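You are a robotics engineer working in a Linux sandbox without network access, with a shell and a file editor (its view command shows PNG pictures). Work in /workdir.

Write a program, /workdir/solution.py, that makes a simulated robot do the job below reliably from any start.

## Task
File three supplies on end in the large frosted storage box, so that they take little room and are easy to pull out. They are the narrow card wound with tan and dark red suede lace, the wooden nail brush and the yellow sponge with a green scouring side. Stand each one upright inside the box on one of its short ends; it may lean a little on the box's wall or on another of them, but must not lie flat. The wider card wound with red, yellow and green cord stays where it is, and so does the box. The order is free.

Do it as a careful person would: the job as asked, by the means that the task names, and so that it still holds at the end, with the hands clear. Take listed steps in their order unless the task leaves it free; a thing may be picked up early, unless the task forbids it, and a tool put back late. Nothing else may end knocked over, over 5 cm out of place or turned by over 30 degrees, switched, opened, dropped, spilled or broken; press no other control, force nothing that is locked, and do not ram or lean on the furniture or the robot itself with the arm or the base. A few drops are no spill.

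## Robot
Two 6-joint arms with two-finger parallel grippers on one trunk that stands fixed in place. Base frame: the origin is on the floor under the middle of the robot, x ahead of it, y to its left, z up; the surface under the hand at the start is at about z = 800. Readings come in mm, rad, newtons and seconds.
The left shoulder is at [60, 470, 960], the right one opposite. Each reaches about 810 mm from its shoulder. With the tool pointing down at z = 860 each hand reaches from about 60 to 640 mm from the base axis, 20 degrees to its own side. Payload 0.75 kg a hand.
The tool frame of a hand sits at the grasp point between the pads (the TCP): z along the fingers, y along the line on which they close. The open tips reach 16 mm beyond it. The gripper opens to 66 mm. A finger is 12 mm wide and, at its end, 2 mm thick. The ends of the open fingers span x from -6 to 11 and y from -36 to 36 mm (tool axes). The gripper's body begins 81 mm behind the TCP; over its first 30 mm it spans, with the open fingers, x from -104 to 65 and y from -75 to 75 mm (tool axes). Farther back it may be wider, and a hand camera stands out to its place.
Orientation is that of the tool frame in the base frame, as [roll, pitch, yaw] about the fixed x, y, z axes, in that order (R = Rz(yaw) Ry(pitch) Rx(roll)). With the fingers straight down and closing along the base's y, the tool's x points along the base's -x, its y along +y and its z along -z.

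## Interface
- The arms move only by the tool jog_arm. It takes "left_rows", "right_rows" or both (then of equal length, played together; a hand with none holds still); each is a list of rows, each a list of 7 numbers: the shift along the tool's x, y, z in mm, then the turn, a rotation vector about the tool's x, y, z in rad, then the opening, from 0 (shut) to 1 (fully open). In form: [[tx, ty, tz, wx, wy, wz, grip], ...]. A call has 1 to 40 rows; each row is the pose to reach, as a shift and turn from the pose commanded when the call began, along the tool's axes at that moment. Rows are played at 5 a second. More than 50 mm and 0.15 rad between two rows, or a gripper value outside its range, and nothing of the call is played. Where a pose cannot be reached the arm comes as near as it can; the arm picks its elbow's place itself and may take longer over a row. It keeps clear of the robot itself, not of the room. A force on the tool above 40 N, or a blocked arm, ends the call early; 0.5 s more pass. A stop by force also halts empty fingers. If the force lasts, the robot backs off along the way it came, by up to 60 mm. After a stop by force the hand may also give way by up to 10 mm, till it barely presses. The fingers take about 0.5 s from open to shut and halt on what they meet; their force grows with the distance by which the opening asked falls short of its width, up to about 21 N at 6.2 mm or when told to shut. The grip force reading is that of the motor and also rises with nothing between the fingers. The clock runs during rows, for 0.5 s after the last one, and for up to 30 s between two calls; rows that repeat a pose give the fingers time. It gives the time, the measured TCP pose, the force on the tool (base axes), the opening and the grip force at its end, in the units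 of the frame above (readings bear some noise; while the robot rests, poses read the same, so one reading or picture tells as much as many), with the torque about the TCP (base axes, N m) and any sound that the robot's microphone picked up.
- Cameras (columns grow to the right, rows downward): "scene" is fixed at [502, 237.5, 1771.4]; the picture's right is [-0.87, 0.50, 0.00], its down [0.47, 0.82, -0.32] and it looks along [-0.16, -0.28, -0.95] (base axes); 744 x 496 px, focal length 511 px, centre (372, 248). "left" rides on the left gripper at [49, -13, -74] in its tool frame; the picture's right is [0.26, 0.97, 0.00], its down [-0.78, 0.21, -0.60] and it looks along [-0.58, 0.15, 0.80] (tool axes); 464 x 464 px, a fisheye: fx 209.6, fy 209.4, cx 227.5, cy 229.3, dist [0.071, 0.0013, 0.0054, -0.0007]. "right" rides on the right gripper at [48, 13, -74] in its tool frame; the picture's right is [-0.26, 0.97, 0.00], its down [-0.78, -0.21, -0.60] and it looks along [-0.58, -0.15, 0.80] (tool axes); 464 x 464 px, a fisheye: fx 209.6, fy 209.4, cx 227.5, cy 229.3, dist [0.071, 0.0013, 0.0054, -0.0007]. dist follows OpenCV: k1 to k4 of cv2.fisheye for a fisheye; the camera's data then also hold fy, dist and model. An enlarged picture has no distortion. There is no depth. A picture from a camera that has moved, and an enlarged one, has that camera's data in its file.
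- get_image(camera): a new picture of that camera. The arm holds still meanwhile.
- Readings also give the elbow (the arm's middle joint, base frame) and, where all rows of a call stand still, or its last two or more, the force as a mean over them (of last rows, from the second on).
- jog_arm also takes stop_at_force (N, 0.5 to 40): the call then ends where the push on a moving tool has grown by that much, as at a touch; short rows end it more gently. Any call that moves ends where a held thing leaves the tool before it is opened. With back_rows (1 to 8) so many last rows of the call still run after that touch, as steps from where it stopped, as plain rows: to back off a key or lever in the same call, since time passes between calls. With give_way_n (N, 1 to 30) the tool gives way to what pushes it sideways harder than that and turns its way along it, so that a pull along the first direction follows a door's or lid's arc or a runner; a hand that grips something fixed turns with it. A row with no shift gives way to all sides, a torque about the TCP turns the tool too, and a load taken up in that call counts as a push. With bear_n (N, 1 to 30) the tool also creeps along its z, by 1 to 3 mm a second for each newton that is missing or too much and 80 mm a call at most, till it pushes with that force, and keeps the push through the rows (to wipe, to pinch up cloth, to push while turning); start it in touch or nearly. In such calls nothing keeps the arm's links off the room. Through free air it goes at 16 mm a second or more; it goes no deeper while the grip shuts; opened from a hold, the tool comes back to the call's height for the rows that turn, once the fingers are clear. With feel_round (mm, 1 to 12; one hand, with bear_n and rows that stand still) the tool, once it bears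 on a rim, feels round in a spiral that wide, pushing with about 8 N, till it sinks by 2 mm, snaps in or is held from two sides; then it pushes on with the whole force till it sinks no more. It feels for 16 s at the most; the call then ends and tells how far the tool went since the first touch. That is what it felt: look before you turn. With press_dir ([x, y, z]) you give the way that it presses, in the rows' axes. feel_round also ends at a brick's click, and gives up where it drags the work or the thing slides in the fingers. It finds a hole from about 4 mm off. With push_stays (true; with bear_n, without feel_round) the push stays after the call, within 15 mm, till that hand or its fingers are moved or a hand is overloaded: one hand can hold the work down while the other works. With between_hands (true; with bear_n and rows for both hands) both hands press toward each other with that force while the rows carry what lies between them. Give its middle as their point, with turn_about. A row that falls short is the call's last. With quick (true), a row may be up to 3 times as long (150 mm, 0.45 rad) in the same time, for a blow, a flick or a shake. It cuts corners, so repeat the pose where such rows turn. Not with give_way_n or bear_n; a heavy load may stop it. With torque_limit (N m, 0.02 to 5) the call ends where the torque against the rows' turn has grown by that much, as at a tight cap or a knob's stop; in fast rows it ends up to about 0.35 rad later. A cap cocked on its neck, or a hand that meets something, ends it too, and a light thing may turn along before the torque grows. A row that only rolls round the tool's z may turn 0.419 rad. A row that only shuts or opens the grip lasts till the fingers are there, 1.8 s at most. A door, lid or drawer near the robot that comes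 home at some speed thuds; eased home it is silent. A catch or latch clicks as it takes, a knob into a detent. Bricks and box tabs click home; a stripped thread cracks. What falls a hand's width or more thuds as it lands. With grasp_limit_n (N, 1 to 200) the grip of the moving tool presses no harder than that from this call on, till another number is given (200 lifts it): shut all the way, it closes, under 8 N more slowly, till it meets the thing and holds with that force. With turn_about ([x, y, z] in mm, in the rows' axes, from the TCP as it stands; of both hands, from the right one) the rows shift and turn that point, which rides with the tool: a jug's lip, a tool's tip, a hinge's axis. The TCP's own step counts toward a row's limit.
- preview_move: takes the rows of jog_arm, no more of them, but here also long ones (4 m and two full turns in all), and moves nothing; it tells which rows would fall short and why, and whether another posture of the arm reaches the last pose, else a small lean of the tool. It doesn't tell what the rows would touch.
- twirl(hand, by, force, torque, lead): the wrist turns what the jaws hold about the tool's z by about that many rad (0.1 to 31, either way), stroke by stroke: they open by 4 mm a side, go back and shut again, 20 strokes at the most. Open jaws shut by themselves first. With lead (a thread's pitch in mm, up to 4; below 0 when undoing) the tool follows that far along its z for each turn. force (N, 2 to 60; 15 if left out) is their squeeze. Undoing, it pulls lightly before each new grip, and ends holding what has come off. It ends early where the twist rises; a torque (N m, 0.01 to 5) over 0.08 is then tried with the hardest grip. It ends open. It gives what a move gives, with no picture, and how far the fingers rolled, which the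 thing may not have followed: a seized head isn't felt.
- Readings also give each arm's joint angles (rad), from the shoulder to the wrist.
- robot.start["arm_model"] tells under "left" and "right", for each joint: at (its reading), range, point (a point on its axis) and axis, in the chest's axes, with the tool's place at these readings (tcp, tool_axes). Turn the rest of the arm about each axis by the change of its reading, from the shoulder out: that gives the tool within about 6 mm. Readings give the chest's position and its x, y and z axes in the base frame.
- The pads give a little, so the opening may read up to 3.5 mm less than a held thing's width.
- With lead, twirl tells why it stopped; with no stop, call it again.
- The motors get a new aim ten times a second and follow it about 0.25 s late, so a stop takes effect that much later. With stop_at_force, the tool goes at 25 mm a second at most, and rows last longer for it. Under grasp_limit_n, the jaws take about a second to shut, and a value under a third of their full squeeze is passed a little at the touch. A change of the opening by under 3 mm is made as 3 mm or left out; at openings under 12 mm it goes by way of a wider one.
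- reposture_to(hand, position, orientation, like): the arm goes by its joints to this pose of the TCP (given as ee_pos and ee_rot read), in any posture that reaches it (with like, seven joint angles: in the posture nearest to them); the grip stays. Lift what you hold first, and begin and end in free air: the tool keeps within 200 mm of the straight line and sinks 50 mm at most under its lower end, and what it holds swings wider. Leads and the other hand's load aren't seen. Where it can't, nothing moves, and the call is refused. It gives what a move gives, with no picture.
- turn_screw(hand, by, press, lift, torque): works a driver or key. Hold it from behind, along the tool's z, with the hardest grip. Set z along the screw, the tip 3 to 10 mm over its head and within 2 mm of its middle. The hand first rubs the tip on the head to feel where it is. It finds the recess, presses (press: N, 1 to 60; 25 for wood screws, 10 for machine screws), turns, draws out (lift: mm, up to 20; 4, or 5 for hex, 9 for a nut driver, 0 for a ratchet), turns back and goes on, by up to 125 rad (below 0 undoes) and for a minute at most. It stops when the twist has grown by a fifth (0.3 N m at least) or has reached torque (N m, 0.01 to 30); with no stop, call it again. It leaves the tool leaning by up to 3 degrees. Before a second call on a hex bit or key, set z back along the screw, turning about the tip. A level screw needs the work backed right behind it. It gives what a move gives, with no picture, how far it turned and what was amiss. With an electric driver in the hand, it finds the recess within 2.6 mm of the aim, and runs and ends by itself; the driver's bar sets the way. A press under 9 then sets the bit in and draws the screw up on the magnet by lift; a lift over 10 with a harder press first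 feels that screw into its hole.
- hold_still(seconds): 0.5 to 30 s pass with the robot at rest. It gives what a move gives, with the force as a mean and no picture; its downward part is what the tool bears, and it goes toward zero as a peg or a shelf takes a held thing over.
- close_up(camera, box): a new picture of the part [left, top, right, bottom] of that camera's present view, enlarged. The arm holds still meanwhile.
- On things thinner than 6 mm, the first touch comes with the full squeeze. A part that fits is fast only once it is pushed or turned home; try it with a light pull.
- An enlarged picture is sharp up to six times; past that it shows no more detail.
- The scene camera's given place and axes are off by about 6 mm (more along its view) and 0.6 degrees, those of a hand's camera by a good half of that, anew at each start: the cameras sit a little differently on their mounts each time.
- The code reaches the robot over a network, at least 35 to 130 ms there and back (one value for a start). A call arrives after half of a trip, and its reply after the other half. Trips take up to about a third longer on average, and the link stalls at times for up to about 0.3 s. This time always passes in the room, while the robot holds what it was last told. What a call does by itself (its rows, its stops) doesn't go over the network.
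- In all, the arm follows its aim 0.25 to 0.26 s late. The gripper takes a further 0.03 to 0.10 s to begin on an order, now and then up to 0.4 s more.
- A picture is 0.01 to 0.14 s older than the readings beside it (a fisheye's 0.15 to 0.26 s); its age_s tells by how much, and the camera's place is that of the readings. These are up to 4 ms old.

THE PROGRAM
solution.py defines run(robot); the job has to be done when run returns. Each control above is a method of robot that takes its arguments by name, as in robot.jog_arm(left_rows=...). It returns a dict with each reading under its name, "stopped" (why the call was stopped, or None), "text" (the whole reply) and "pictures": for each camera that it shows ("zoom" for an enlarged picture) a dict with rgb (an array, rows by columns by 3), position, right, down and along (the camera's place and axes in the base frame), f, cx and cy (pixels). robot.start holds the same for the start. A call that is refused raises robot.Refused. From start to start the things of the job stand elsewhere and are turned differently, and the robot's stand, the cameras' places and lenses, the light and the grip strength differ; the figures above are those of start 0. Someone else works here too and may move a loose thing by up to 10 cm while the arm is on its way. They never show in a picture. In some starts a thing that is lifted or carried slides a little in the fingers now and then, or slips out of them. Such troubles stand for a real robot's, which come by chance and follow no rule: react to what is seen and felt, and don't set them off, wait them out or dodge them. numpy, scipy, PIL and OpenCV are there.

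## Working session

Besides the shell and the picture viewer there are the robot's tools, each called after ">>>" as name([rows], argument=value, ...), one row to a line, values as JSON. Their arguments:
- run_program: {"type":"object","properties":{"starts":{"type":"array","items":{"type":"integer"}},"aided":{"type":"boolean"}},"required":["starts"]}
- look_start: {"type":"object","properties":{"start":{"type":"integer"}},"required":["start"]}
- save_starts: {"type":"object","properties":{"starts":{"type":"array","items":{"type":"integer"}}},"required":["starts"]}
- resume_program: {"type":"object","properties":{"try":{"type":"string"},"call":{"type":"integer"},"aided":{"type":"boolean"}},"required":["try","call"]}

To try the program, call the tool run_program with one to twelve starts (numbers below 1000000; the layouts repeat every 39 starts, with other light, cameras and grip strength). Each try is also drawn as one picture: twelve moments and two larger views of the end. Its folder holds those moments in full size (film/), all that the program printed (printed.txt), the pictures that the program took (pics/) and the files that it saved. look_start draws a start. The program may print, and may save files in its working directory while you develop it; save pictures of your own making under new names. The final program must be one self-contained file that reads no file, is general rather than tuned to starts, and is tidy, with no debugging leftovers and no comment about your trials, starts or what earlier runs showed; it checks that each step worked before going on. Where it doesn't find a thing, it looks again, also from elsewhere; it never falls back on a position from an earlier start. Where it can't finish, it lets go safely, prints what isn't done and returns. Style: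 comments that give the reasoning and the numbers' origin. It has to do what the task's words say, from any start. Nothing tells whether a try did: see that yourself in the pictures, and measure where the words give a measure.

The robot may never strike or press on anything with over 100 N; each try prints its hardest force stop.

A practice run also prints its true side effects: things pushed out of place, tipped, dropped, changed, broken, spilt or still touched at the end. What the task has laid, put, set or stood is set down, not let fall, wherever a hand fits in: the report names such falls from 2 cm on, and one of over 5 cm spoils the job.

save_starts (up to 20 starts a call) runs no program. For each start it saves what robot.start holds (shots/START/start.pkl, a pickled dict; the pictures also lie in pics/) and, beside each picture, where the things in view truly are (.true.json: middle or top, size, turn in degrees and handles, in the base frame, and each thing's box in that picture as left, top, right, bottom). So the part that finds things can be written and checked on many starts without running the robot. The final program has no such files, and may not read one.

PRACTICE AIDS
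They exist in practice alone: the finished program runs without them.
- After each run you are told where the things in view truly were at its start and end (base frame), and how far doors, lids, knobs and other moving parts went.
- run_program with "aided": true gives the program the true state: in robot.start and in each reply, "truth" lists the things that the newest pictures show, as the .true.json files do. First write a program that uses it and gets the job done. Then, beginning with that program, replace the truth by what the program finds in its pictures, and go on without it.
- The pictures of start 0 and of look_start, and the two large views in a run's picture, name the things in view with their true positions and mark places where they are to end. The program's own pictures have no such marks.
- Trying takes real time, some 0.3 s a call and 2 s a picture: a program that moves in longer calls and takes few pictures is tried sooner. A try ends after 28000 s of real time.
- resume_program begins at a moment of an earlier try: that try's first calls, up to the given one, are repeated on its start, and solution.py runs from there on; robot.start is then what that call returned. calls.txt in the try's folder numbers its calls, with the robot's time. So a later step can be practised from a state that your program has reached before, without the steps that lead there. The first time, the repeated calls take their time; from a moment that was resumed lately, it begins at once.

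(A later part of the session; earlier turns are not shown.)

```bash
cd /workdir && sed -n 1,480p solution.py
```

```text
"""Files three supplies on end in the frosted storage box.

The supplies lie flat, mostly where only the left arm reaches, and the box
stands where only the right arm reaches well.  So the left hand takes each one
from above and holds it out, the right hand takes it by its top end (which is
the quarter turn that is needed) and lowers it to the box's floor.  The sponge
stands free; the card and the brush are too narrow for that and lean on the
box's end wall.

The hands truly lie some millimetres and degrees off their readings.  Every
grasp and every placing is therefore aimed by fitting the known outline of the
thing to a picture from the hand's own camera.

Each step ends with a check.  If that fails, the hands put down what they hold
and clear the view, and the thing is looked for anew.

Lengths are in mm.  A pose is a 4 x 4 matrix, in the base frame unless said.
"""
import copy
from contextlib import suppress
from itertools import product

import cv2
import numpy as np
from scipy.ndimage import median_filter
from scipy.spatial.transform import Rotation

X, Y, UP = np.eye(3)
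DOWN = -UP
BENCH_Z = 800                    # height of the bench, from the task
BENCH = (150, 720, -520, 640)    # x and y range that the hands can reach


class Trouble(Exception):
    """A step did not pass its check."""


class OutOfReach(Trouble):
    """An arm cannot get to a pose; it has not set out for it."""

    def __init__(self, side):
        super().__init__(f"it is out of the {side} arm's reach")


# ---------------------------------------------------------------- geometry

def unit(v):
    return np.asarray(v, float) / np.linalg.norm(v)


def rot(vector):
    return cv2.Rodrigues(np.asarray(vector, float))[0]


def rotvec(R):
    return Rotation.from_matrix(R[:3, :3]).as_rotvec()


def pose(R, p):
    T = np.eye(4)
    T[:3, :3], T[:3, 3] = R, p
    return T


def shift(x=0, y=0, z=0):
    return pose(np.eye(3), (x, y, z))


def turn(vector, about=(0, 0, 0)):
    R = rot(vector)
    return pose(R, about - R @ about)


def turned(axis, degrees):
    return turn(axis * np.radians(degrees))


def inv(T):
    return pose(T[:3, :3].T, -T[:3, :3].T @ T[:3, 3])


def apply(T, points):
    return np.asarray(points, float) @ T[:3, :3].T + T[:3, 3]


def frame(p, z, x):
    """The pose at p with this z axis, and its x axis as near to x as can be."""
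    z = unit(z)
    x = unit(x - z * np.dot(x, z))
    return pose(np.column_stack([x, np.cross(z, x), z]), p)


def apart(A, B):
    """Distance (mm) and angle (degrees) between two poses."""
    return (np.linalg.norm(A[:3, 3] - B[:3, 3]),
            np.degrees(np.linalg.norm(rotvec(inv(A) @ B))))


def rounded(length, width, radius, z):
    """Corner points of a level rectangle with round corners."""
    signs = ((1, 1), (-1, 1), (-1, -1), (1, -1))
    return np.array([[sx * (length / 2 - radius) + radius * np.cos(a),
                      sy * (width / 2 - radius) + radius * np.sin(a), z]
                     for k, (sx, sy) in enumerate(signs)
                     for a in np.linspace(k, k + 1, 5) * np.pi / 2])


def along(loop, step):
    """Evenly spaced points on a closed line, and its direction at each."""
    loop = np.vstack([loop, loop[:1]])
    way = np.r_[0, np.cumsum(np.linalg.norm(np.diff(loop, axis=0), axis=1))]
    count = max(3, int(way[-1] / step))
    t = (np.arange(count) + 0.5) * way[-1] / count

    def at(t):
        return np.column_stack([np.interp(t, way, column) for column in loop.T])

    return at(t), at(t + 0.2) - at(t - 0.2)


# ---------------------------------------------------------------- pictures

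# Weights on log(R, G, B).  In logs a difference between two spots does not
# depend on exposure or colour cast, and the last three hardly on shade.
LIGHT = np.array([1, 1, 1]) / 3
DARK = -LIGHT
ORANGE = np.array([1, 0, -1])    # the brush's wood against the bench's
PALE = -ORANGE                   # the box's milky plastic
GREEN = np.array([-1, 2, -1])    # both layers of the sponge


def sample(image, uv):
    uv = np.asarray(uv, np.float32)
    how = cv2.INTER_NEAREST if image.dtype == np.uint8 else cv2.INTER_LINEAR
    values = cv2.remap(image, uv.reshape(-1, uv.shape[-2], 2), None, how)
    return values.reshape(uv.shape[:-1] + image.shape[2:])


class View:
    """A picture, its camera's pose, and a mask of the pixels that count."""

    def __init__(self, picture, camera=None):
        self.picture = picture
        if camera is None:
            camera = frame(picture["position"], picture["along"], np.array(picture["right"]))
        self.camera, self.eye = camera, camera[:3, 3]
        # The blur takes the grain out; the 6 keeps noise in the blacks small.
        self.log = np.log(cv2.GaussianBlur(picture["rgb"].astype(np.float32), (0, 0), 0.7) + 6)
        self.seen = np.ones(self.log.shape[:2], np.uint8)
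        self.fisheye = picture.get("model") == "fisheye"
        if self.fisheye:    # its picture is black beyond a circle of 240 px
            v, u = np.indices(self.seen.shape)
            self.seen[np.hypot(u - picture["cx"], v - picture["cy"]) > 240] = 0

    def field(self, weights):
        return self.log @ np.float32(weights)

    def project(self, points):
        pic = self.picture
        x, y, z = np.moveaxis(apply(inv(self.camera), points), -1, 0)
        if self.fisheye:
            r = np.hypot(x, y) + 1e-9
            angle = np.arctan2(r, z)
            scale = angle * np.polyval([*pic["dist"][::-1], 1], angle ** 2) / r
        else:
            scale = 1 / np.maximum(z, 1e-3)
        return np.stack([pic["cx"] + pic["f"] * scale * x,
                         pic["cy"] + pic.get("fy", pic["f"]) * scale * y], -1)

    def flat(self, points, toward):
        """Points as a plain camera aimed at `toward` would see them."""
        aimed = frame(self.eye, toward - self.eye, self.camera[:3, 0] + 0.01 * self.camera[:3, 1])
        d = apply(inv(aimed), points)
        return np.float32(1000 * d[:, :2] / np.maximum(d[:, 2:], 1))

    def contour(self, corners):
        """Those corners of a convex solid that lie on its outline, in order."""
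        hull = cv2.convexHull(self.flat(corners, corners.mean(0)), returnPoints=False)
        return corners[hull[:, 0]]

    def silhouette(self, solids, T, step=2.5):
        """For each convex solid, its share of their common outline."""
        solids = [apply(T, corners) for corners in solids]
        shares = []
        for corners in solids:
            points, ways = along(self.contour(corners), step)
            for other in solids:
                if other is not corners:
                    hull = cv2.convexHull(self.flat(other, other.mean(0)))[:, 0]
                    edge = np.roll(hull, -1, 0) - hull
                    to = self.flat(points, other.mean(0))[:, None] - hull
                    outside = (edge[:, 0] * to[..., 1] <= edge[:, 1] * to[..., 0]).any(1)
                    points, ways = points[outside], ways[outside]
            shares.append((points, ways))
        return shares

    def loop(self, corners, T, step=2.5):
        """Points of a flat closed line, going round the same way as outlines."""
        corners = apply(T, corners)
        points, ways = along(corners, step)
        middle = corners.mean(0)
        normal = np.cross(corners - middle, np.roll(corners, -1, 0) - middle).sum(0)
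        return points, ways * np.sign(normal @ (middle - self.eye))

    def masked(self, mask):
        view = copy.copy(self)
        view.seen = self.seen * np.uint8(mask == 0)
        return view

    def without(self, solids, T, margin=3):
        """The same view, with the pixels that these solids cover left out."""
        mask = np.zeros_like(self.seen)
        for corners in solids:
            outline = self.project(along(self.contour(apply(T, corners)), 1)[0])
            cv2.fillPoly(mask, [np.int32(np.clip(outline, -1e4, 1e4).round())], 1)
        return self.masked(cv2.dilate(mask, np.ones((2 * margin + 1,) * 2, np.uint8)))

    def pixels(self, length, place):
        """How many pixels a length spans at that place."""
        return length * self.picture["f"] / np.linalg.norm(place[:3, 3] - self.eye)


class Edge:
    """A stretch of outline.  The field is higher inside it by `contrast` or
    more; with `ridge` (mm), it is higher on a line of that width instead."""

    def __init__(self, view, line, field, contrast, weight=1.0, ridge=0):
        self.view, (self.points, self.ways) = view, line
        self.field, self.contrast, self.weight, self.ridge = field, contrast, weight, ridge

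    def search(self, reach):
        """How well the view shows this edge up to `reach` px to either side."""
        view = self.view
        uv = view.project(self.points)
        seen = sample(view.seen, uv) > 0 if len(uv) else np.zeros(0, bool)
        if not seen.any():
            return None
        points, uv = self.points[seen], uv[seen]
        tangent = view.project(points + self.ways[seen]) - uv
        tangent /= np.linalg.norm(tangent, axis=1, keepdims=True) + 1e-9
        normal = tangent[:, ::-1] * [1, -1]
        line = uv[:, None] + np.arange(-reach, reach + 1)[:, None] * normal[:, None]
        field = view.field(self.field)
        pixels_per_mm = view.picture["f"] / np.linalg.norm(points - view.eye, axis=1)

        def beside(offset):
            at = line + np.reshape(offset, (-1, 1, 1)) * normal[:, None]
            return sum(sample(field, at + k * tangent[:, None]) for k in (-1.5, 0, 1.5)) / 3

        if self.ridge:
            d = np.maximum(2, 1 + 0.8 * self.ridge * pixels_per_mm)
            crest = (2 * beside(0) + beside(d / 3) + beside(-d / 3)) / 4
            a, b = crest - beside(d), crest - beside(-d)
            answer = np.minimum((a + b) / 2, 2 * np.minimum(a, b))
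        else:
            # The step must still be there 3 mm off: the bench's grain is finer.
            d = np.maximum(3, 3 * pixels_per_mm)
            near = (beside(-1) + beside(-2) - beside(1) - beside(2)) / 2
            answer = near * np.clip(2 * (beside(-d) - beside(d)) / self.contrast, 0, 1)
        answer = np.maximum(answer, 0) * sample(view.seen, line) / self.contrast
        return points, uv, normal, answer, np.full(len(uv), self.weight)


def fit(view, edges, guess, move, tilt, slide=0, spin=0, pivot=None):
    """The pose near `guess` at which edges(view, pose) lie on the picture's.

    `move` (mm) and `tilt` (degrees, about `pivot`) tell how far off the guess
    is likely to be, as one number or one for each base axis.  With `slide` (px)
    and `spin` (degrees) the outline is first searched for as a whole.  Also
    gives the support: the share of the visible outline that the picture bears out.
    """
    scale = np.r_[np.ones(3) * move, np.radians(np.ones(3) * tilt)]
    pivot = guess[:3, 3] if pivot is None else pivot

    def placed(x):
        return shift(*(x * scale)[:3]) @ turn((x * scale)[3:], pivot) @ guess

    x = np.zeros(6)
    for spread in [None] * bool(slide) + [4, 2.7, 2, 1.4, 1]:    # px, coarse to fine
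        reach = int(2.5 * spread + 2) if spread else int(1.5 * slide + 2 * spin)
        found = [hit for edge in edges(view, placed(x)) if (hit := edge.search(reach))]
        if sum(len(hit[0]) for hit in found) < 12:
            return guess, 0.0
        points, uv, normal, answer, weight = map(np.concatenate, zip(*found))
        points = apply(inv(placed(x)), points)

        def offsets(x):
            return ((view.project(apply(placed(x), points)) - uv) * normal).sum(1)

        if spread:
            # Candidates for each point are the peaks of its answer, placed by a parabola.
            before, middle, after = answer[:, :-2], answer[:, 1:-1], answer[:, 2:]
            peak = (middle > before) & (middle >= after) & (middle > 0.15)
            bend = np.minimum(before + after - 2 * middle, -1e-6)
            where = np.arange(1 - reach, reach) + 0.5 * (before - after) / bend * peak
            strength = np.tanh(middle) * peak
        else:
            wanted = best_slide(uv, normal, answer, weight, slide, spin)
            trust = 4 * weight / len(weight)
        for _ in range(4):    # Gauss-Newton steps, with the guess as a prior
            now = offsets(x)
            if spread:
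                pull = strength ** 2 * np.exp(-0.5 * ((where - now[:, None]) / spread) ** 2)
                total = pull.sum(1)
                wanted = (pull * where).sum(1) / (total + 1e-9)
                # Neighbours err alike, so an outline counts as 60 points at most.
                trust = weight * total / (total + 0.15) / spread ** 2 * min(1, 60 / len(weight))
            J = np.column_stack([(offsets(x + 0.01 * d) - now) / 0.01 for d in np.eye(6)])
            x = x + np.linalg.solve(J.T @ (trust[:, None] * J) + np.eye(6),
                                    J.T @ (trust * (wanted - now)) - x)
    support = (strength * (np.abs(where - offsets(x)[:, None]) < 1.6)).max(1)
    return placed(x), float(support @ weight / weight.sum())


def best_slide(uv, normal, answer, weight, slide, spin):
    """Tries shifts, turns and sizes of a whole outline; gives the best one's offsets."""
    reach = answer.shape[1] // 2
    soft = cv2.GaussianBlur(cv2.dilate(np.float32(np.tanh(answer)), np.ones((1, 5))), (9, 1), 2)
    arm = uv - uv.mean(0)
    radius = np.linalg.norm(arm, axis=1).max()

    def steps(most):    # in steps of 2.5 px at the outline's far end
        count = int(most * radius / 2.5)
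        return np.arange(-count, count + 1) * most / max(count, 1)

    shifts = np.arange(-slide, slide + 1, 2.0)
    effect = np.column_stack([normal, normal[:, 1] * arm[:, 0] - normal[:, 0] * arm[:, 1],
                              (normal * arm).sum(1)])
    best = (-1, None)
    for angle in steps(np.radians(spin)):
        tries = np.stack(np.meshgrid(shifts, shifts, angle, steps(0.04)), -1).reshape(-1, 4)
        offsets = tries @ effect.T
        score = soft[np.arange(len(uv)), np.clip(np.int32(offsets + reach + 0.5), 0, 2 * reach)] @ weight
        score *= 1 - 0.1 * (tries[:, :2] ** 2).sum(1) / slide ** 2    # near beats far in a tie
        if score.max() > best[0]:
            best = (score.max(), offsets[score.argmax()])
    return best[1]


# ---------------------------------------------------------------- the things
# Shapes, colours and contrasts are measured on enlarged pictures.  A supply's x
# axis runs toward the end that will be on top, its z axis out of its upper face.

def rectangle(x0, x1, y0, y1):
    return np.stack(np.meshgrid(np.arange(x0, x1 + 0.5), np.arange(y0, y1 + 0.5)), -1).reshape(-1, 2)


def surrounded(length, width, contrast, tolerance):
    """Tests of a plain block against the bench 5 to 13 mm outside it."""
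    a, b = length / 2, width / 2
    return [((*sorted((0, s * (a - 5))), 5 - b, b - 5), band, contrast, tolerance)
            for s in (-1, 1)
            for band in ((*sorted((0, s * a)), b + 5, b + 13), (*sorted((0, s * a)), -b - 13, -b - 5),
                         (*sorted((s * (a + 5), s * (a + 13))), 3 - b, b - 3))]


class Rest:
    """One way for a supply to lie: its pose on the bench, how high it then is,
    and the height of the TCP and the thing's width for a grasp from above."""

    def __init__(self, lift, roll, height, grasp, width, pitch=0):
        self.pose = shift(z=lift) @ turned(Y, pitch) @ turned(X, roll)
        self.height, self.grasp, self.width = height, grasp, width
        self.opening = min(66, width + 18)    # no wider than needed, for the neighbours' sake


class Supply:
    """What each of the three tells about itself:

    solids      convex parts, for masks and outlines
    tests       for spotting it: two rectangles (x0, x1, y0, y1), their usual
                difference in LIGHT, ORANGE and GREEN, and the tolerance of that
    backdrop    how far each test's second rectangle may differ from bare bench
    symmetric   whether its two ends are alike
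    shows_tilt  whether its outline is sharp enough to tell a camera's tilt
    rests       the ways it can lie, the usual one first
    ends        x of its foot and of its top end
    waist       x at which it is picked up, which leaves the top end free
    squeeze     grip force, N
    pinch       where the right hand's TCP takes it, closing `across` that axis;
                `pinched` is the range of openings that shows it is held
    release     the opening that frees it there, as wide as the wall and its neighbours allow
    slot        its foot's distance from the box's end wall and middle line
    leans       toward that wall (degrees): when let go, and once it rests there

    A leaning thing is let go just past its balance, with room for an opening
    finger between it and the rim.  Card and sponge share one half of the box's
    width, one behind the other with 15 mm between them; the brush has the other.
    """
    backdrop = np.inf

    @classmethod
    def depth(cls, points):
        """How deep points (in its frame) lie in the block that encloses it."""
        return (np.abs(np.vstack(cls.solids)).max(0) - np.abs(points)).min(1)

    @classmethod
    def agrees(cls, view, T):
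        """Whether a lying supply is that way up, where its outline cannot tell."""
        return True


class Card(Supply):
    name = "suede lace card"
    plate = np.array([[x, y, z] for z in (-1, 1) for x, y in (
        (56.3, 25.5), (53.5, 28.9), (10, 28.8), (-47, 29.5), (-50.8, 26), (-56.4, -25),
        (-54, -28.3), (1.5, -27.3), (39, -25.8), (44.5, -23.5), (47.8, -17.5))])
    lace = np.array([[x + 0.1 * y, side * y0, z * k]
                     for x, k in ((3, 0.7), (-12, 1), (-32, 1), (-45, 0.55)) for side in (-1, 1)
                     for y0, z in ((29.5, -4), (29.5, 6), (18, 13), (18, -10)) for y in [side * y0]])
    label = np.array([[37, 14.5, 0], [11, 14.5, 0], [7.7, -15.7, 0], [32.3, -15.7, 0]])
    solids = [plate, lace]
    # Its stripes in a row (dark red, tan, dark, label, dark) and the dark tab on
    # the bench.  The wider cord card has other stripes and lies on the white mat.
    tan, tag = (-28, -14, -22, 22), (14, 30, -11, 11)
    tests = [(tan, (-50, -36, -22, 22), (0.7, 0.05, 0.25), (0.35, 0.2, 0.15)),
             (tan, (-6, 6, -22, 22), (0.6, 0.1, 0), (0.3, 0.2, 0.15)),
             (tag, tan, (0.2, -0.4, -0.04), (0.3, 0.15, 0.15)),
             (tag, (39, 48, -18, 20), (0.6, -0.07, 0), (0.3, 0.2, 0.15)),
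             ((10, 45, 18, 25), (10, 45, 33, 41), (-0.6, -0.25, -0.04), (0.35, 0.2, 0.15)),
             ((10, 45, -25, -18), (10, 45, -41, -33), (-0.6, -0.25, -0.04), (0.35, 0.2, 0.15))]
    symmetric, shows_tilt = False, True
    # It rests on the lace; turned over, it rocks to either end.  It is picked up
    # by the lace and handed on by the tab's faces, so the card itself is never bowed.
    rests = [Rest(10, 0, 24, 20, 60, pitch=3.5),
             Rest(11, 180, 24, 21, 60, pitch=4), Rest(17, 180, 26, 21, 60, pitch=-12)]
    ends, waist, squeeze = (-56, 52), -18, 12
    pinch, across, pinched, release = (48, 0, 0), UP, (0, 5), 14
    slot, leans = (27, -38), (6, 11)

    @classmethod
    def edges(cls, view, T):
        plate, lace = view.silhouette(cls.solids, T)
        found = [Edge(view, plate, DARK, 0.4), Edge(view, lace, DARK, 0.4, weight=0.25)]    # lace is ragged
        if abs(unit(apply(inv(T), view.eye) - cls.label.mean(0))[2]) > 0.2:    # both faces have one
            found.append(Edge(view, view.loop(cls.label, T), LIGHT, 0.4))
        return found


class Sponge(Supply):
    name = "sponge"
    solids = [np.vstack([rounded(93 - 2 * i, 64 - 2 * i, 8 - i, z)
                         for z, i in ((-16, 2), (-14, 0), (14, 0), (16, 2))])]
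    tests = surrounded(93, 64, (-0.4, -0.3, 0.8), (1.5, 1.5, 0.35))
    symmetric, shows_tilt = True, True
    rests = [Rest(16, 0, 32, 21, 64), Rest(32, 90, 64, 48, 32)]
    ends, waist, squeeze = (-46.5, 46.5), -12, 4    # 4 N dent it by some 6 mm
    pinch, across, pinched, release = (36, 0, 0), UP, (15, 35), 58
    slot, leans = (72, -38), (0, 0)

    @classmethod
    def edges(cls, view, T):
        return [Edge(view, view.silhouette(cls.solids, T)[0], GREEN, 0.15)]


class Brush(Supply):
    name = "nail brush"
    wood = np.vstack([rounded(95 - 2 * i, 36 - 2 * i, 12 - i, z)
                      for z, i in ((-1, 1), (0, 0), (13.5, 0), (17, 3.5))])
    bristles = np.vstack([rounded(84, 27, 6, z) for z in (-17, -1)])
    solids = [wood, bristles]
    tests = surrounded(95, 36, (0.13, 0.15, 0.04), (0.3, 0.06, 0.05))
    backdrop = (0.6, 0.2, 0.2)    # so faint a contrast is also found on the floor's boards
    symmetric, shows_tilt = True, False
    # On its bristles, on its back, on its side, or leaning from there onto the bristles.
    rests = [Rest(17, 0, 34, 30, 36), Rest(17, 180, 34, 20, 36),
             Rest(18, 90, 36, 22, 34), Rest(17, 77, 37, 22, 35)]
    ends, waist, squeeze = (-47.5, 47.5), -15, 15
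    pinch, across, pinched, release = (40, 0, 5), Y, (28, 39), 50
    slot, leans = (31, 35), (7, 12)

    @classmethod
    def edges(cls, view, T):
        return [Edge(view, view.silhouette([cls.wood], T)[0], ORANGE, 0.07)]

    @classmethod
    def agrees(cls, view, T):
        # The tufts are grey specks on a third of their patch; wood has none.
        def at(x0, x1, y0, y1, z):
            return apply(frame(T[:3, 3], UP, T[:3, 0]), np.insert(rectangle(x0, x1, y0, y1), 2, z, 1))
```

View /workdir/runs/041_start330/film.png

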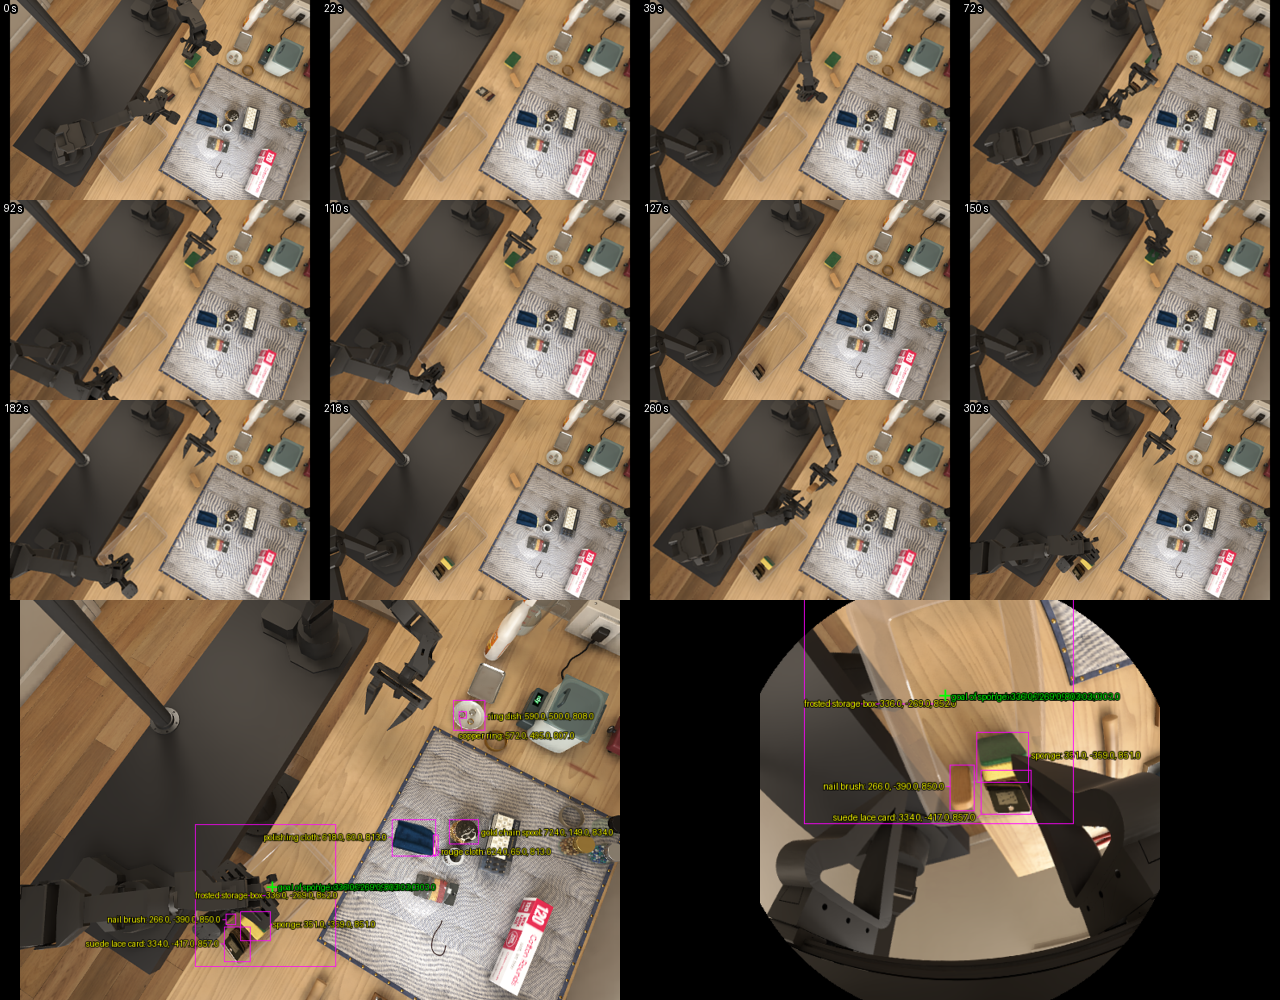

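View /workdir/runs/041_start327/film.png

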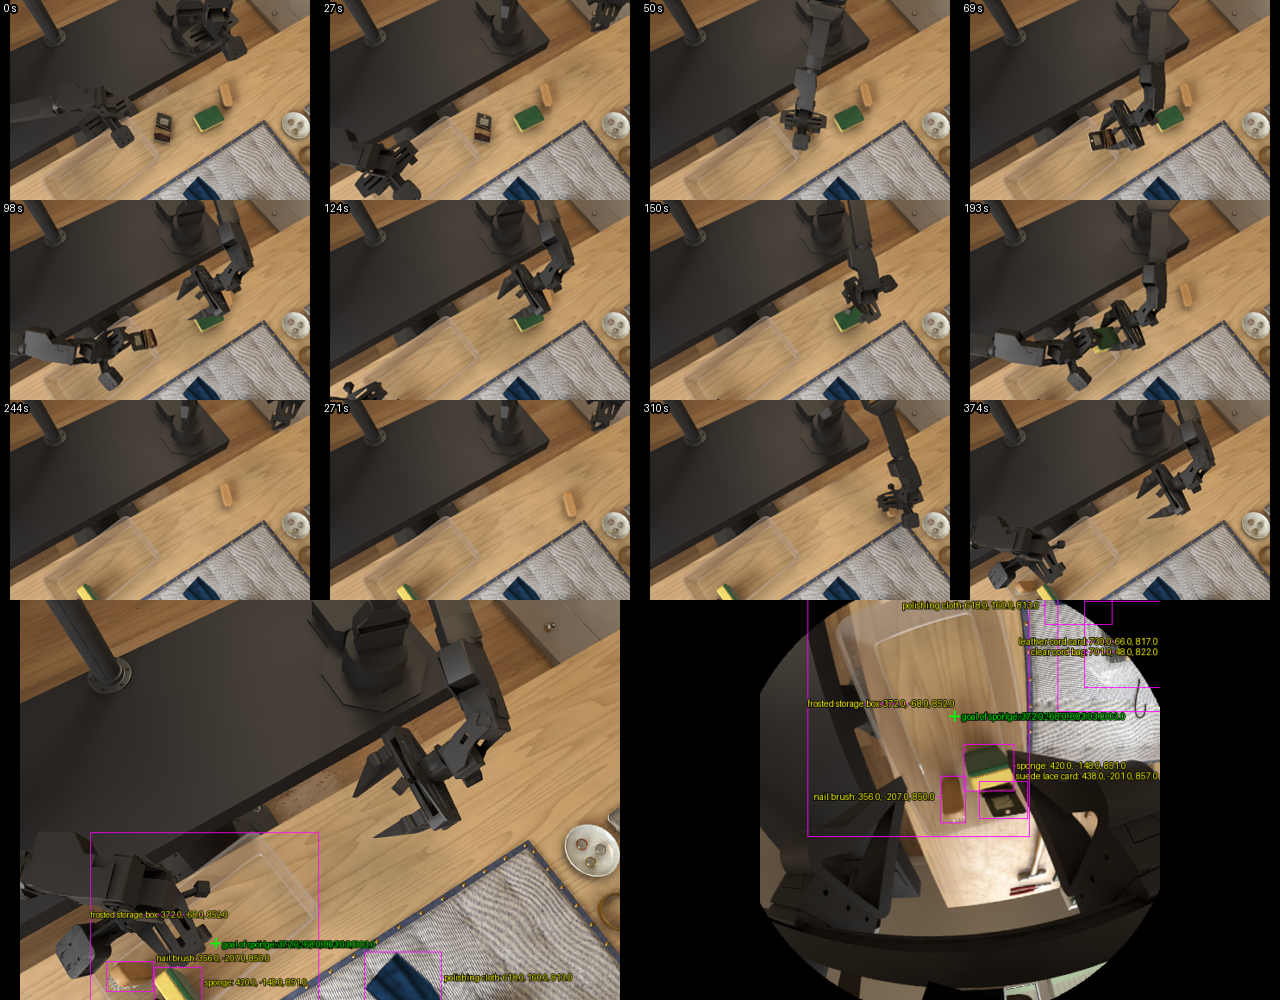

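```bash
cd /workdir && sed -n 481,960p solution.py
```

```text
        field, top = view.field(ORANGE), at(-35, 35, -11, 11, 11)
        bench = np.median(sample(field, view.project(at(-70, 70, -50, 50, -17))))
        grey = sample(field, view.project(top)) < bench - 0.08
        tufted = apply(inv(T), top)[:, 2] < -1
        return all((grey[tufted == kind].mean() > 0.12) == kind for kind in set(tufted))


class Box:
    """Its x axis runs along it to the robot's left; its origin is on the bench."""
    name = "storage box"
    rim = rounded(332.4, 177.7, 17.3, 103.5)    # the middle of the rolled lip
    sole = rounded(318, 162.6, 11, 1.6)         # where the walls meet the floor
    end_wall, floor, height = -157.5, 3, 105    # inside, at the floor

    @classmethod
    def edges(cls, view, T):
        # It is see-through; the plastic is thickest, so palest, along these two lines.
        return [Edge(view, view.loop(cls.rim, T, 5), PALE, 0.05, ridge=5),
                Edge(view, view.loop(cls.sole, T, 5), PALE, 0.04, weight=0.7, ridge=2.5)]

    @classmethod
    def depth(cls, points):
        """How deep points (in its frame) lie in its walls, which with the lip are 12 mm thick."""
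        inside = ((169, 92) - np.abs(points[:, :2])).min(1)
        return np.min([inside, 12 - inside, cls.height - points[:, 2]], 0)


def fingertips(width):
    """The last 30 mm of the two fingers, in the tool frame."""
    return [np.array([[x, side * (width / 2 + y), z]
                      for xs, ys, z in (((-1.7, 8), (-0.3, 1), 16), ((-9.6, 14.6), (1.3, 11.8), -14))
                      for x in xs for y in ys]) for side in (-1, 1)]


def fingers(width):
    """All of the fingers that the hand's camera sees."""
    shanks = [np.vstack([tip[4:], [[x, side * (width / 2 + y), z]
                                   for x in (-22, 27) for y in (2, 23) for z in (-48, -62)]])
              for side, tip in zip((-1, 1), fingertips(width))]
    return fingertips(width) + shanks


def gripper(width):
    """Points all over the gripper's lower side: level slices through the
    fingers, and then through the body as the task gives its size."""
    z, back, front, side = np.transpose([(-75, -30, 35, 35), (-55, -22, 27, 23),
                                         (-14, -10, 15, 12), (16, -2, 8, 1)])
    slices = [(np.interp(at, z, back), np.interp(at, z, front), width / 2 + np.interp(at, z, side), at)
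              for at in np.linspace(16, -75, 12)] + [(-104, 65, 75, -81)]
    return np.array([(x, y, at) for x0, x1, y1, at in slices
                     for x in np.linspace(x0, x1, int((x1 - x0) / 8) + 2)
                     for y in np.linspace(-y1, y1, 19)])


# ---------------------------------------------------------------- searching the bench

CELL = 3.5    # mm per cell of the plan; about one and a half pixels of the scene camera


def plan(view, weights, height):
    """A field as seen from straight above at that height, and where it is known."""
    x, y = np.meshgrid(np.arange(*BENCH[:2], CELL), np.arange(*BENCH[2:], CELL))
    uv = view.project(np.stack([x, y, np.full_like(x, BENCH_Z + height)], -1))
    return sample(view.field(weights), uv), sample(view.seen, uv)


def bare_bench(colours, seen):
    """The bench's colour in a plan: that of most of the strip with the things, x = 300 to 450."""
    strip = np.s_[:, int((300 - BENCH[0]) / CELL):int((450 - BENCH[0]) / CELL)]
    return np.median(colours[strip][seen[strip] > 0], 0)


def mean_under(image, points, yaw):
    """For each cell, the mean under these points when turned by yaw about it."""
    cells = np.int32((points @ rot(UP * yaw)[:2, :2].T / CELL).round())
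    half = np.abs(cells).max()
    stencil = np.zeros((2 * half + 1,) * 2, np.float32)
    np.add.at(stencil, (cells[:, 1] + half, cells[:, 0] + half), 1 / len(cells))
    return cv2.filter2D(image, -1, stencil)


def best_places(scores, yaws, count):
    """Poses on the bench with the highest scores, at least 45 mm apart."""
    scores = np.array(scores)
    best, places = scores.max(0), []
    for _ in range(count):
        row, column = map(int, np.unravel_index(best.argmax(), best.shape))
        places.append(pose(rot(UP * yaws[scores[:, row, column].argmax()]),
                           (BENCH[0] + CELL * column, BENCH[2] + CELL * row, BENCH_Z)))
        cv2.circle(best, (column, row), int(45 / CELL), -9, -1)
    return places


def spot_supply(view, supply, count):
    """The places at which most of a supply's colour tests come out as usual."""
    colours, seen = plan(view, np.array([LIGHT, ORANGE, GREEN]).T, 0.7 * supply.rests[0].height)
    yaws = np.radians(np.arange(0, 180 if supply.symmetric else 360, 12))
    areas = {area for test in supply.tests for area in test[:2]}
    colours, scores = colours - bare_bench(colours, seen), []

    def within(difference, tolerance):
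        return np.exp(-0.5 * ((difference / np.float32(tolerance)) ** 2).sum(-1))

    for yaw in yaws:
        mean = {area: mean_under(colours, rectangle(*area), yaw) for area in areas}
        scores.append(seen * sum(within(mean[a] - mean[b] - np.float32(usual), tolerance)
                                 * within(mean[b], supply.backdrop)
                                 for a, b, usual, tolerance in supply.tests))
    return best_places(scores, yaws, count)


def spot_box(view, count):
    """The places at which thin pale lines, at the rim's height, make up most of a rim."""
    pale, seen = plan(view, PALE, Box.height)
    lines = seen * np.tanh(cv2.morphologyEx(pale, cv2.MORPH_TOPHAT, np.ones((5, 5), np.uint8)) / 0.05)
    rim, ways = (part[:, :2] for part in along(Box.rim, 1))
    aside = 10 * ways[:, ::-1] * [1, -1] / np.linalg.norm(ways, axis=1, keepdims=True)
    flanks = np.vstack([rim + aside, rim - aside])    # a rim is a line with none 10 mm beside it
    yaws = np.radians(np.arange(0, 180, 2.5))
    return best_places([mean_under(lines, rim, yaw) - mean_under(lines, flanks, yaw) for yaw in yaws],
                       yaws, count)


def unlike_bench(view, earlier=None):
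    """A plan of how much each cell differs from bare bench; 1 is about as much as the brush does.
    With an earlier view, only as far as it also differs from that."""
    weights = np.array([LIGHT / 0.4, ORANGE / 0.12, GREEN / 0.2]).T
    now, seen = plan(view, weights, 15)
    bare = np.tile(bare_bench(now, seen), (*seen.shape, 1))
    bare[..., 0] = cv2.resize(median_filter(now[::4, ::4, 0], 9), seen.shape[::-1])    # the light varies
    unlike = np.linalg.norm(now - bare, axis=-1)
    if earlier:
        change = now - plan(earlier, weights, 15)[0]
        return seen * np.minimum(unlike, np.linalg.norm(change - np.median(change, (0, 1)), axis=-1))
    return np.where(seen, unlike, 9)


def spot_fallen(view, earlier, count):
    """Where something lies that did not lie so earlier: a fallen thing, any way up."""
    change = np.tanh(unlike_bench(view, earlier)) ** 2
    blobs = cv2.GaussianBlur(change, (0, 0), 16 / CELL)    # half the narrowest supply's width
    return best_places([blobs], [0.0], count)


def spot_bare(view):
    """Places 21 mm apart that have nothing within 65 mm: room for a supply and the fingers."""
    bare = np.uint8(cv2.GaussianBlur(unlike_bench(view), (0, 0), 7 / CELL) < 0.8)
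    room = CELL * cv2.distanceTransform(np.pad(bare, 1), cv2.DIST_L2, 5)[1::6, 1::6]
    return [shift(BENCH[0] + 6 * CELL * column, BENCH[2] + 6 * CELL * row, BENCH_Z)
            for row, column in np.argwhere(room > 65)]


# ---------------------------------------------------------------- one arm

class Hand:
    """One arm with its gripper and camera.

    Moves are planned in the joints, because that is where the friction is: a
    joint rests up to BAND short of its aim, to either side of a steady sag.
    Aiming past the goal by that much brings the tool to about a millimetre.
    """
    JOINTS = [0, 1, 3, 4, 5, 6]    # the third of the seven readings never moves
    BAND = np.array([2.5, 16, 6, 3, 3, 3]) * 1e-3    # rad, measured by reversing each joint
    SAG = np.array([0, 22, 7, 0, 0, 0]) * 1e-3       # rad, a first guess; each move corrects it

    def __init__(self, robot, side):
        self.robot, self.side = robot, side
        self.sign = 1 if side == "left" else -1
        start = robot.start
        model = start["arm_model"][side]
        chest = pose(np.transpose(start["chest axes"]), start["chest position"])
        self.zero, self.limits, points, axes = (
            np.array(model[key])[self.JOINTS] for key in ("at", "range", "point", "axis"))
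        self.points, self.axes = apply(chest, points), [unit(chest[:3, :3] @ a) for a in axes]
        self.tool = chest @ frame(model["tcp"], model["tool_axes"][2], np.array(model["tool_axes"][0]))
        # The camera on the tool, as the task gives it; `calibrate` corrects it.
        self.mount = frame((48.5, -12.9 * self.sign, -73.9), (-0.577, 0.153 * self.sign, 0.802),
                           np.array([0.256 * self.sign, 0.967, 0]))
        self.mount_support = 0.5
        self.skew = np.eye(3)    # the turn from the tool as read to the tool as it is; see `level`
        self.read(start)
        self.sag, self.aim, self.opening = self.SAG, self.q - self.SAG, 1.0

    def read(self, reply):
        self.reading = pose(Rotation.from_euler("xyz", reply[self.side + "_ee_rot"]).as_matrix(),
                            reply[self.side + "_ee_pos"])
        self.q = np.array(reply[self.side + "_joint angles"])[self.JOINTS]
        self.width = reply[self.side + "_width"]
        self.grip_force = reply[self.side + "_gripper_force"]

    def as_read(self, T):
        return pose(self.skew.T @ T[:3, :3], T[:3, 3])

    @property
    def pose(self):
        return pose(self.skew @ self.reading[:3, :3], self.reading[:3, 3])

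    def level(self, seen, twist):
        """Learns that the tool, and so a thing `seen` from it, is truly turned by `twist` more.

        The readings err by degrees in turn but only by millimetres in place,
        so the correction is a turn about the TCP.  Gives the thing's pose anew.
        """
        self.skew = rot(twist) @ self.skew
        return turn(twist, self.reading[:3, 3]) @ seen

    # -- kinematics

    def forward(self, q):
        """The tool's pose and its Jacobian, with 1 rad counted as 200 mm."""
        T, points, axes = np.eye(4), [], []
        for point, axis, angle in zip(self.points, self.axes, q - self.zero):
            points.append(apply(T, point))
            axes.append(T[:3, :3] @ axis)
            T = T @ turn(axis * angle, point)
        T = T @ self.tool
        return T, np.hstack([np.cross(axes, T[:3, 3] - np.array(points)), 200 * np.array(axes)]).T

    def inverse(self, goal, q):
        """Joint angles near q for a pose as read, and by how much they miss it."""
        for _ in range(60):
            T, J = self.forward(q)
            miss = np.r_[goal[:3, 3] - T[:3, 3], 200 * rotvec(goal @ inv(T))]
            if np.linalg.norm(miss) < 0.05:
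                break
            step = np.linalg.solve(J.T @ J + 25 * np.eye(6), J.T @ miss)
            q = q + step * min(1, 0.4 / np.abs(step).max())
        return q, np.linalg.norm(miss)

    def posture(self, goal, bend=0.4):
        """The elbow-up joint angles for a pose, or None if it is out of reach.
        An elbow bent by less than `bend` (rad), or a wrist by less than 0.35, counts as that,
        too: a straight joint magnifies every correction, and the friction in the force reading."""
        wrist = apply(goal, (0, 0, -200)) - self.points[1]    # the wrist is 200 mm behind the TCP
        heading = np.arctan2(wrist[1], wrist[0]) * self.axes[0][2]
        q, miss = self.inverse(self.as_read(goal), np.array([heading, 0.2, 1.5, 0, 1.2, 0]))
        q[5] = (q[5] + np.pi) % (2 * np.pi) - np.pi
        return q if miss < 1 and q[2] > bend and q[4] > 0.35 and (q == self.allowed(q))[:5].all() else None

    def allowed(self, q):
        # The last joint lacks 10 degrees of a full turn; a grasp can bear half of that.
        return np.clip(q, self.limits[:, 0] + 0.015, self.limits[:, 1] - 0.015)

    def leaned(self, goal):
        """The pose, with the wrist leaned toward the shoulder as little as brings it within easy reach."""
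        axis = unit(np.cross(goal[:3, 3] - self.points[1], UP))
        for degrees in range(0, 50, 4):
            T = turn(axis * np.radians(degrees), goal[:3, 3]) @ goal
            if self.posture(T, 0.9) is not None:
                return T
        raise OutOfReach(self.side)

    def easiest(self, goals, roll):
        """Of equally good poses, the one with the last joint nearest to `roll`."""
        postures = [(abs(q[5] - roll), k) for k, goal in enumerate(goals)
                    if (q := self.posture(goal)) is not None]
        if not postures:
            raise OutOfReach(self.side)
        return min(postures)[1]

    # -- moving

    def send(self, aims, **options):
        """Has the joints aim at these angles, one after the other."""
        fine = []
        for before, aim in zip([self.aim, *aims], aims):    # a row is 50 mm and 8.6 degrees at most
            size = np.divide(apart(self.forward(before)[0], self.forward(aim)[0]), (45, 7.7))
            fine.extend(np.linspace(before, aim, int(size.max()) + 2)[1:])
        for k in range(0, len(fine), 40):
            back = inv(self.forward(self.aim)[0])
            steps = [back @ self.forward(aim)[0] for aim in fine[k:k + 40]]
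            rows = [[float(v) for v in (*T[:3, 3], *rotvec(T), self.opening)] for T in steps]
            reply = self.robot.jog_arm(**{self.side + "_rows": rows}, **options)
            self.read(reply)
            self.aim = fine[k:k + 40][-1]
            # After a stop, or where it could not follow, the robot holds the arm where it is.
            if reply["stopped"] or np.abs(self.q - self.aim).max() > 0.2:
                self.aim = self.q - self.sag
            if reply["stopped"]:
                raise Trouble(reply["stopped"])

    def follow(self, path, **options):
        """Goes through these joint angles."""
        begin = last = self.q
        lag, aims = self.q - self.aim, []
        for q in map(self.allowed, path):
            moves = np.abs(q - last) > 0.0012    # less than that is noise in the readings
            lag = np.where(moves, self.sag - self.BAND * np.sign(q - last), lag)
            last = np.where(moves, q, last)
            aims.append(last - lag)
        self.send(aims + aims[-1:], **options)    # the last one twice, for the arm to catch up
        # A joint that came in from one side rests at that edge of its band,
        # which tells its sag; the others only bound it.
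        path = [begin, *path]
        way, run = np.sign(path[-1] - path[-2]), path[-1] - path[max(0, len(path) - 4)]
        at_edge = (run * way > 0.006) & (np.abs(self.q - begin) > 0.003)
        lag = self.q - self.aim
        self.sag = np.where(at_edge, lag + self.BAND * way,
                            np.clip(self.sag, lag - self.BAND, lag + self.BAND))

    def line(self, goal, step=25, **options):
        """Straight to a pose.  Rows are 25 mm and 0.09 rad at most, which
        leaves room under the row's limit for a joint to cross its band."""
        here, goal = self.reading, self.as_read(goal)
        way, twist = goal[:3, 3] - here[:3, 3], rotvec(goal @ inv(here))
        count = int(max(np.linalg.norm(way) / step, np.linalg.norm(twist) / 0.09)) + 1
        model_error = self.forward(self.q)[0] @ inv(here)
        path = [self.q]
        for share in np.arange(1, count + 1) / count:
            between = shift(*way * share) @ turn(twist * share, here[:3, 3]) @ here
            q, miss = self.inverse(model_error @ between, path[-1])
            if miss > 5:
                raise OutOfReach(self.side)
            path.append(q)
        self.follow(path[1:], **options)

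    def settle(self, goal, within=1.5):
        """Corrects until the TCP is that near (mm; or along each tool axis).
        A small step scatters by about a millimetre, so a few may be needed."""
        for _ in range(6):
            if (np.abs(inv(goal) @ self.pose)[:3, 3] < within).all():
                break
            self.line(goal)

    def swing(self, goal):
        """To a far pose by the joints, so that none runs into its limit.  For free air."""
        q = self.posture(goal)
        if q is None:
            raise OutOfReach(self.side)
        fine = [self.forward(at)[0] for at in np.linspace(self.q, q, 31)]
        longest = np.max([apart(a, b) for a, b in zip(fine, fine[1:])], 0)
        self.follow(list(np.linspace(self.q, q, int(30 * max(longest / (25, 5.2))) + 2)[1:]))

    def lower(self, goal, beyond=0):
        """Down until what it holds stands, which should be at `goal`; at most `beyond` mm past that.

        The force reading is mostly friction and feigns touches.  Equal steps of
        the joints do not: in free air they come out equal, and on a touch they
        fall short.  The step that pressed is then taken back.
        """
        if self.pose[2, 3] > goal[2, 3] + 20:
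            self.line(shift(z=16) @ goal, 4)    # things slide by up to 12 mm in the fingers
        short = 0
        while (height := self.pose[2, 3]) > goal[2, 3] - beyond + 1.5:
            aim = self.aim
            self.send([aim + np.linalg.solve(self.forward(self.q)[1], (0, 0, -3, 0, 0, 0))] * 2)
            short = max(0, short + self.pose[2, 3] - height + 2.6)    # a free step is 3 mm, give or take
            if short > 2:
                self.send([aim] * 2)
                return

    def bend(self):
        """Bends a nearly straight elbow.  There, the friction of shoulder and elbow
        turning against each other reads as 40 N and stops the arm; one by one it does not."""
        if self.q[2] < 0.9:
            more = 1.1 - self.q[2]
            for change in ((0, -0.7 * more, 0, 0, 0.7 * more, 0), (0, 0.03, more, 0, -more, 0)):
                self.follow(list(np.linspace(self.q, self.q + change, 13)[1:]))

    def rise(self, height):
        """Straight up until the TCP is at least that high."""
        if self.reading[2, 3] < height - 5:
            self.line(self.leaned(shift(z=height - self.reading[2, 3]) @ self.pose))

    def grip(self, width, force=None):
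        """Sets the opening (mm), and waits till the jaws are there or press on something."""
        self.opening = min(1.0, width / 66)
        for _ in range(5):
            self.send([self.aim] * 4, **({"grasp_limit_n": force} if force else {}))
            if abs(self.width - 66 * self.opening) < 3 or self.grip_force > 1.2:
                break

    @property
    def holds(self):
        # Jaws that are still closing read no force.  Shut on nothing they
        # read 0.0 mm, and on the card, the thinnest thing, 0.4 mm or more.
        return self.opening == 0 and self.grip_force > 1.2 and self.width > 0.15

    # -- seeing

    def picture(self):
        return self.robot.get_image(camera=self.side)["pictures"][self.side]

    def look(self):
        return View(self.picture(), self.pose @ self.mount).without(fingers(self.width), self.pose)

    def calibrate(self):
        """The camera sits some millimetres off its given place.  Its picture of the
        open, empty fingertips against the light bench tells where it truly is."""
        if self.mount_support > 0.85 or self.width < 64:    # less support: something dark was behind them
            return

        def edges(view, T):
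            lines = view.silhouette(fingertips(self.width), T, 0.8)
            ends = [apply(inv(T), points)[:, 2] > -6 for points, _ in lines]    # the straight last 22 mm
            return [Edge(view, (points[end], ways[end]), DARK, 0.4)
                    for (points, ways), end in zip(lines, ends)]

        tool, support = fit(View(self.picture(), self.mount), edges, np.eye(4), 3.5, 0.3, slide=16)
        if support > self.mount_support:
            self.mount, self.mount_support = inv(tool) @ self.mount, support

    def in_fingers(self, picture, supply, held):
        """Fits a held supply anew, in the tool's frame: it may have slid down between the pads."""
        view = View(picture, self.mount).without(fingers(self.width), np.eye(4))
        down = self.pose[:3, :3].T @ DOWN * (1, 0, 1)
        return max((fit(view, supply.edges, shift(*down * slid) @ held, (3, 0.7, 3), (1.5, 5, 1.5),
                        slide=14, spin=5, pivot=np.zeros(3)) for slid in (0, 7, 14)),
                   key=lambda entry: entry[1])


# ---------------------------------------------------------------- the job

# The card goes first because its sharp outline shows how the hands truly sit;
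# the brush, wood against wood, relies on that.
SUPPLIES = (Card, Sponge, Brush)
TRIES = 10                    # for each supply
TRAVEL = 1045                 # TCP height at which a thing hanging 105 mm below clears those in the box
SCENE_ERROR = (-30, 0, 30)    # the scene camera's 0.6 degrees are 10 mm on the bench; three times that


def on_bench(T):
    return frame((*T[:2, 3], BENCH_Z), UP, T[:3, 0])


def in_slot(supply, lean):
    """A supply's pose in the box, its face (the card's label, the brush's back) away from the wall."""
    distance, aside = supply.slot
    upright = frame((Box.end_wall + distance, aside, Box.floor), X, UP)
    return upright @ turned(Y, lean) @ shift(-supply.ends[0])


def without(view, box, standing, but=None):
    """The view with the supplies that stand in the box left out."""
    for supply, place in standing.items():
        if supply is not but:
            view = view.without(supply.solids, box @ place, 5)
    return view


def squared(held):
    """A thing's pose in the tool's frame once the flat pads have centred it and turned it square."""
    axis = max(held[:3, :3].T, key=lambda axis: abs(axis[1]))
    held = turn(np.cross(axis, Y) * np.sign(axis[1])) @ held
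    held[1, 3] = 0
    return held


def descent(height, play):
    """Tool poses, in the grasp's frame, that lead down to it from `height` above.

    The arm strays by 2 mm, and a finger that catches the top edge of a thing
    tips it over.  With less play than that to each side, the hand is rolled
    so that one finger goes down first, well clear.  It then pushes the thing
    along, which leaves all the play to the second finger.
    """
    if play > 4:
        return [shift(z=-height), np.eye(4)]
    return [shift(y=aside, z=down) @ turn(X * np.radians(-roll), (0, -33, 16))
            for aside, down, roll in ((-4, -height, 10), (-4, 11 - height, 10), (1, 11 - height, 10),
                                      (8, 20 - height, 8), (7, 0, 0))]


class Job:
    def __init__(self, robot):
        self.robot = robot
        self.left, self.right = Hand(robot, "left"), Hand(robot, "right")
        self.first_scene = None
        self.box = None            # as last found on the bench
        self.box_by_hand = None    # as the right hand sees it
        self.standing = {}         # supply: its pose in the box's frame
        self.link = None           # takes poses seen by the left hand to those seen by the right
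        self.link_skews = None     # the hands' skews for which that holds
        self.refuge = {}           # hand: the tool pose at which it can set down what it holds

    # -- finding things

    def park(self, hand):
        """Out of the scene camera's way, beside the robot's own shoulder."""
```

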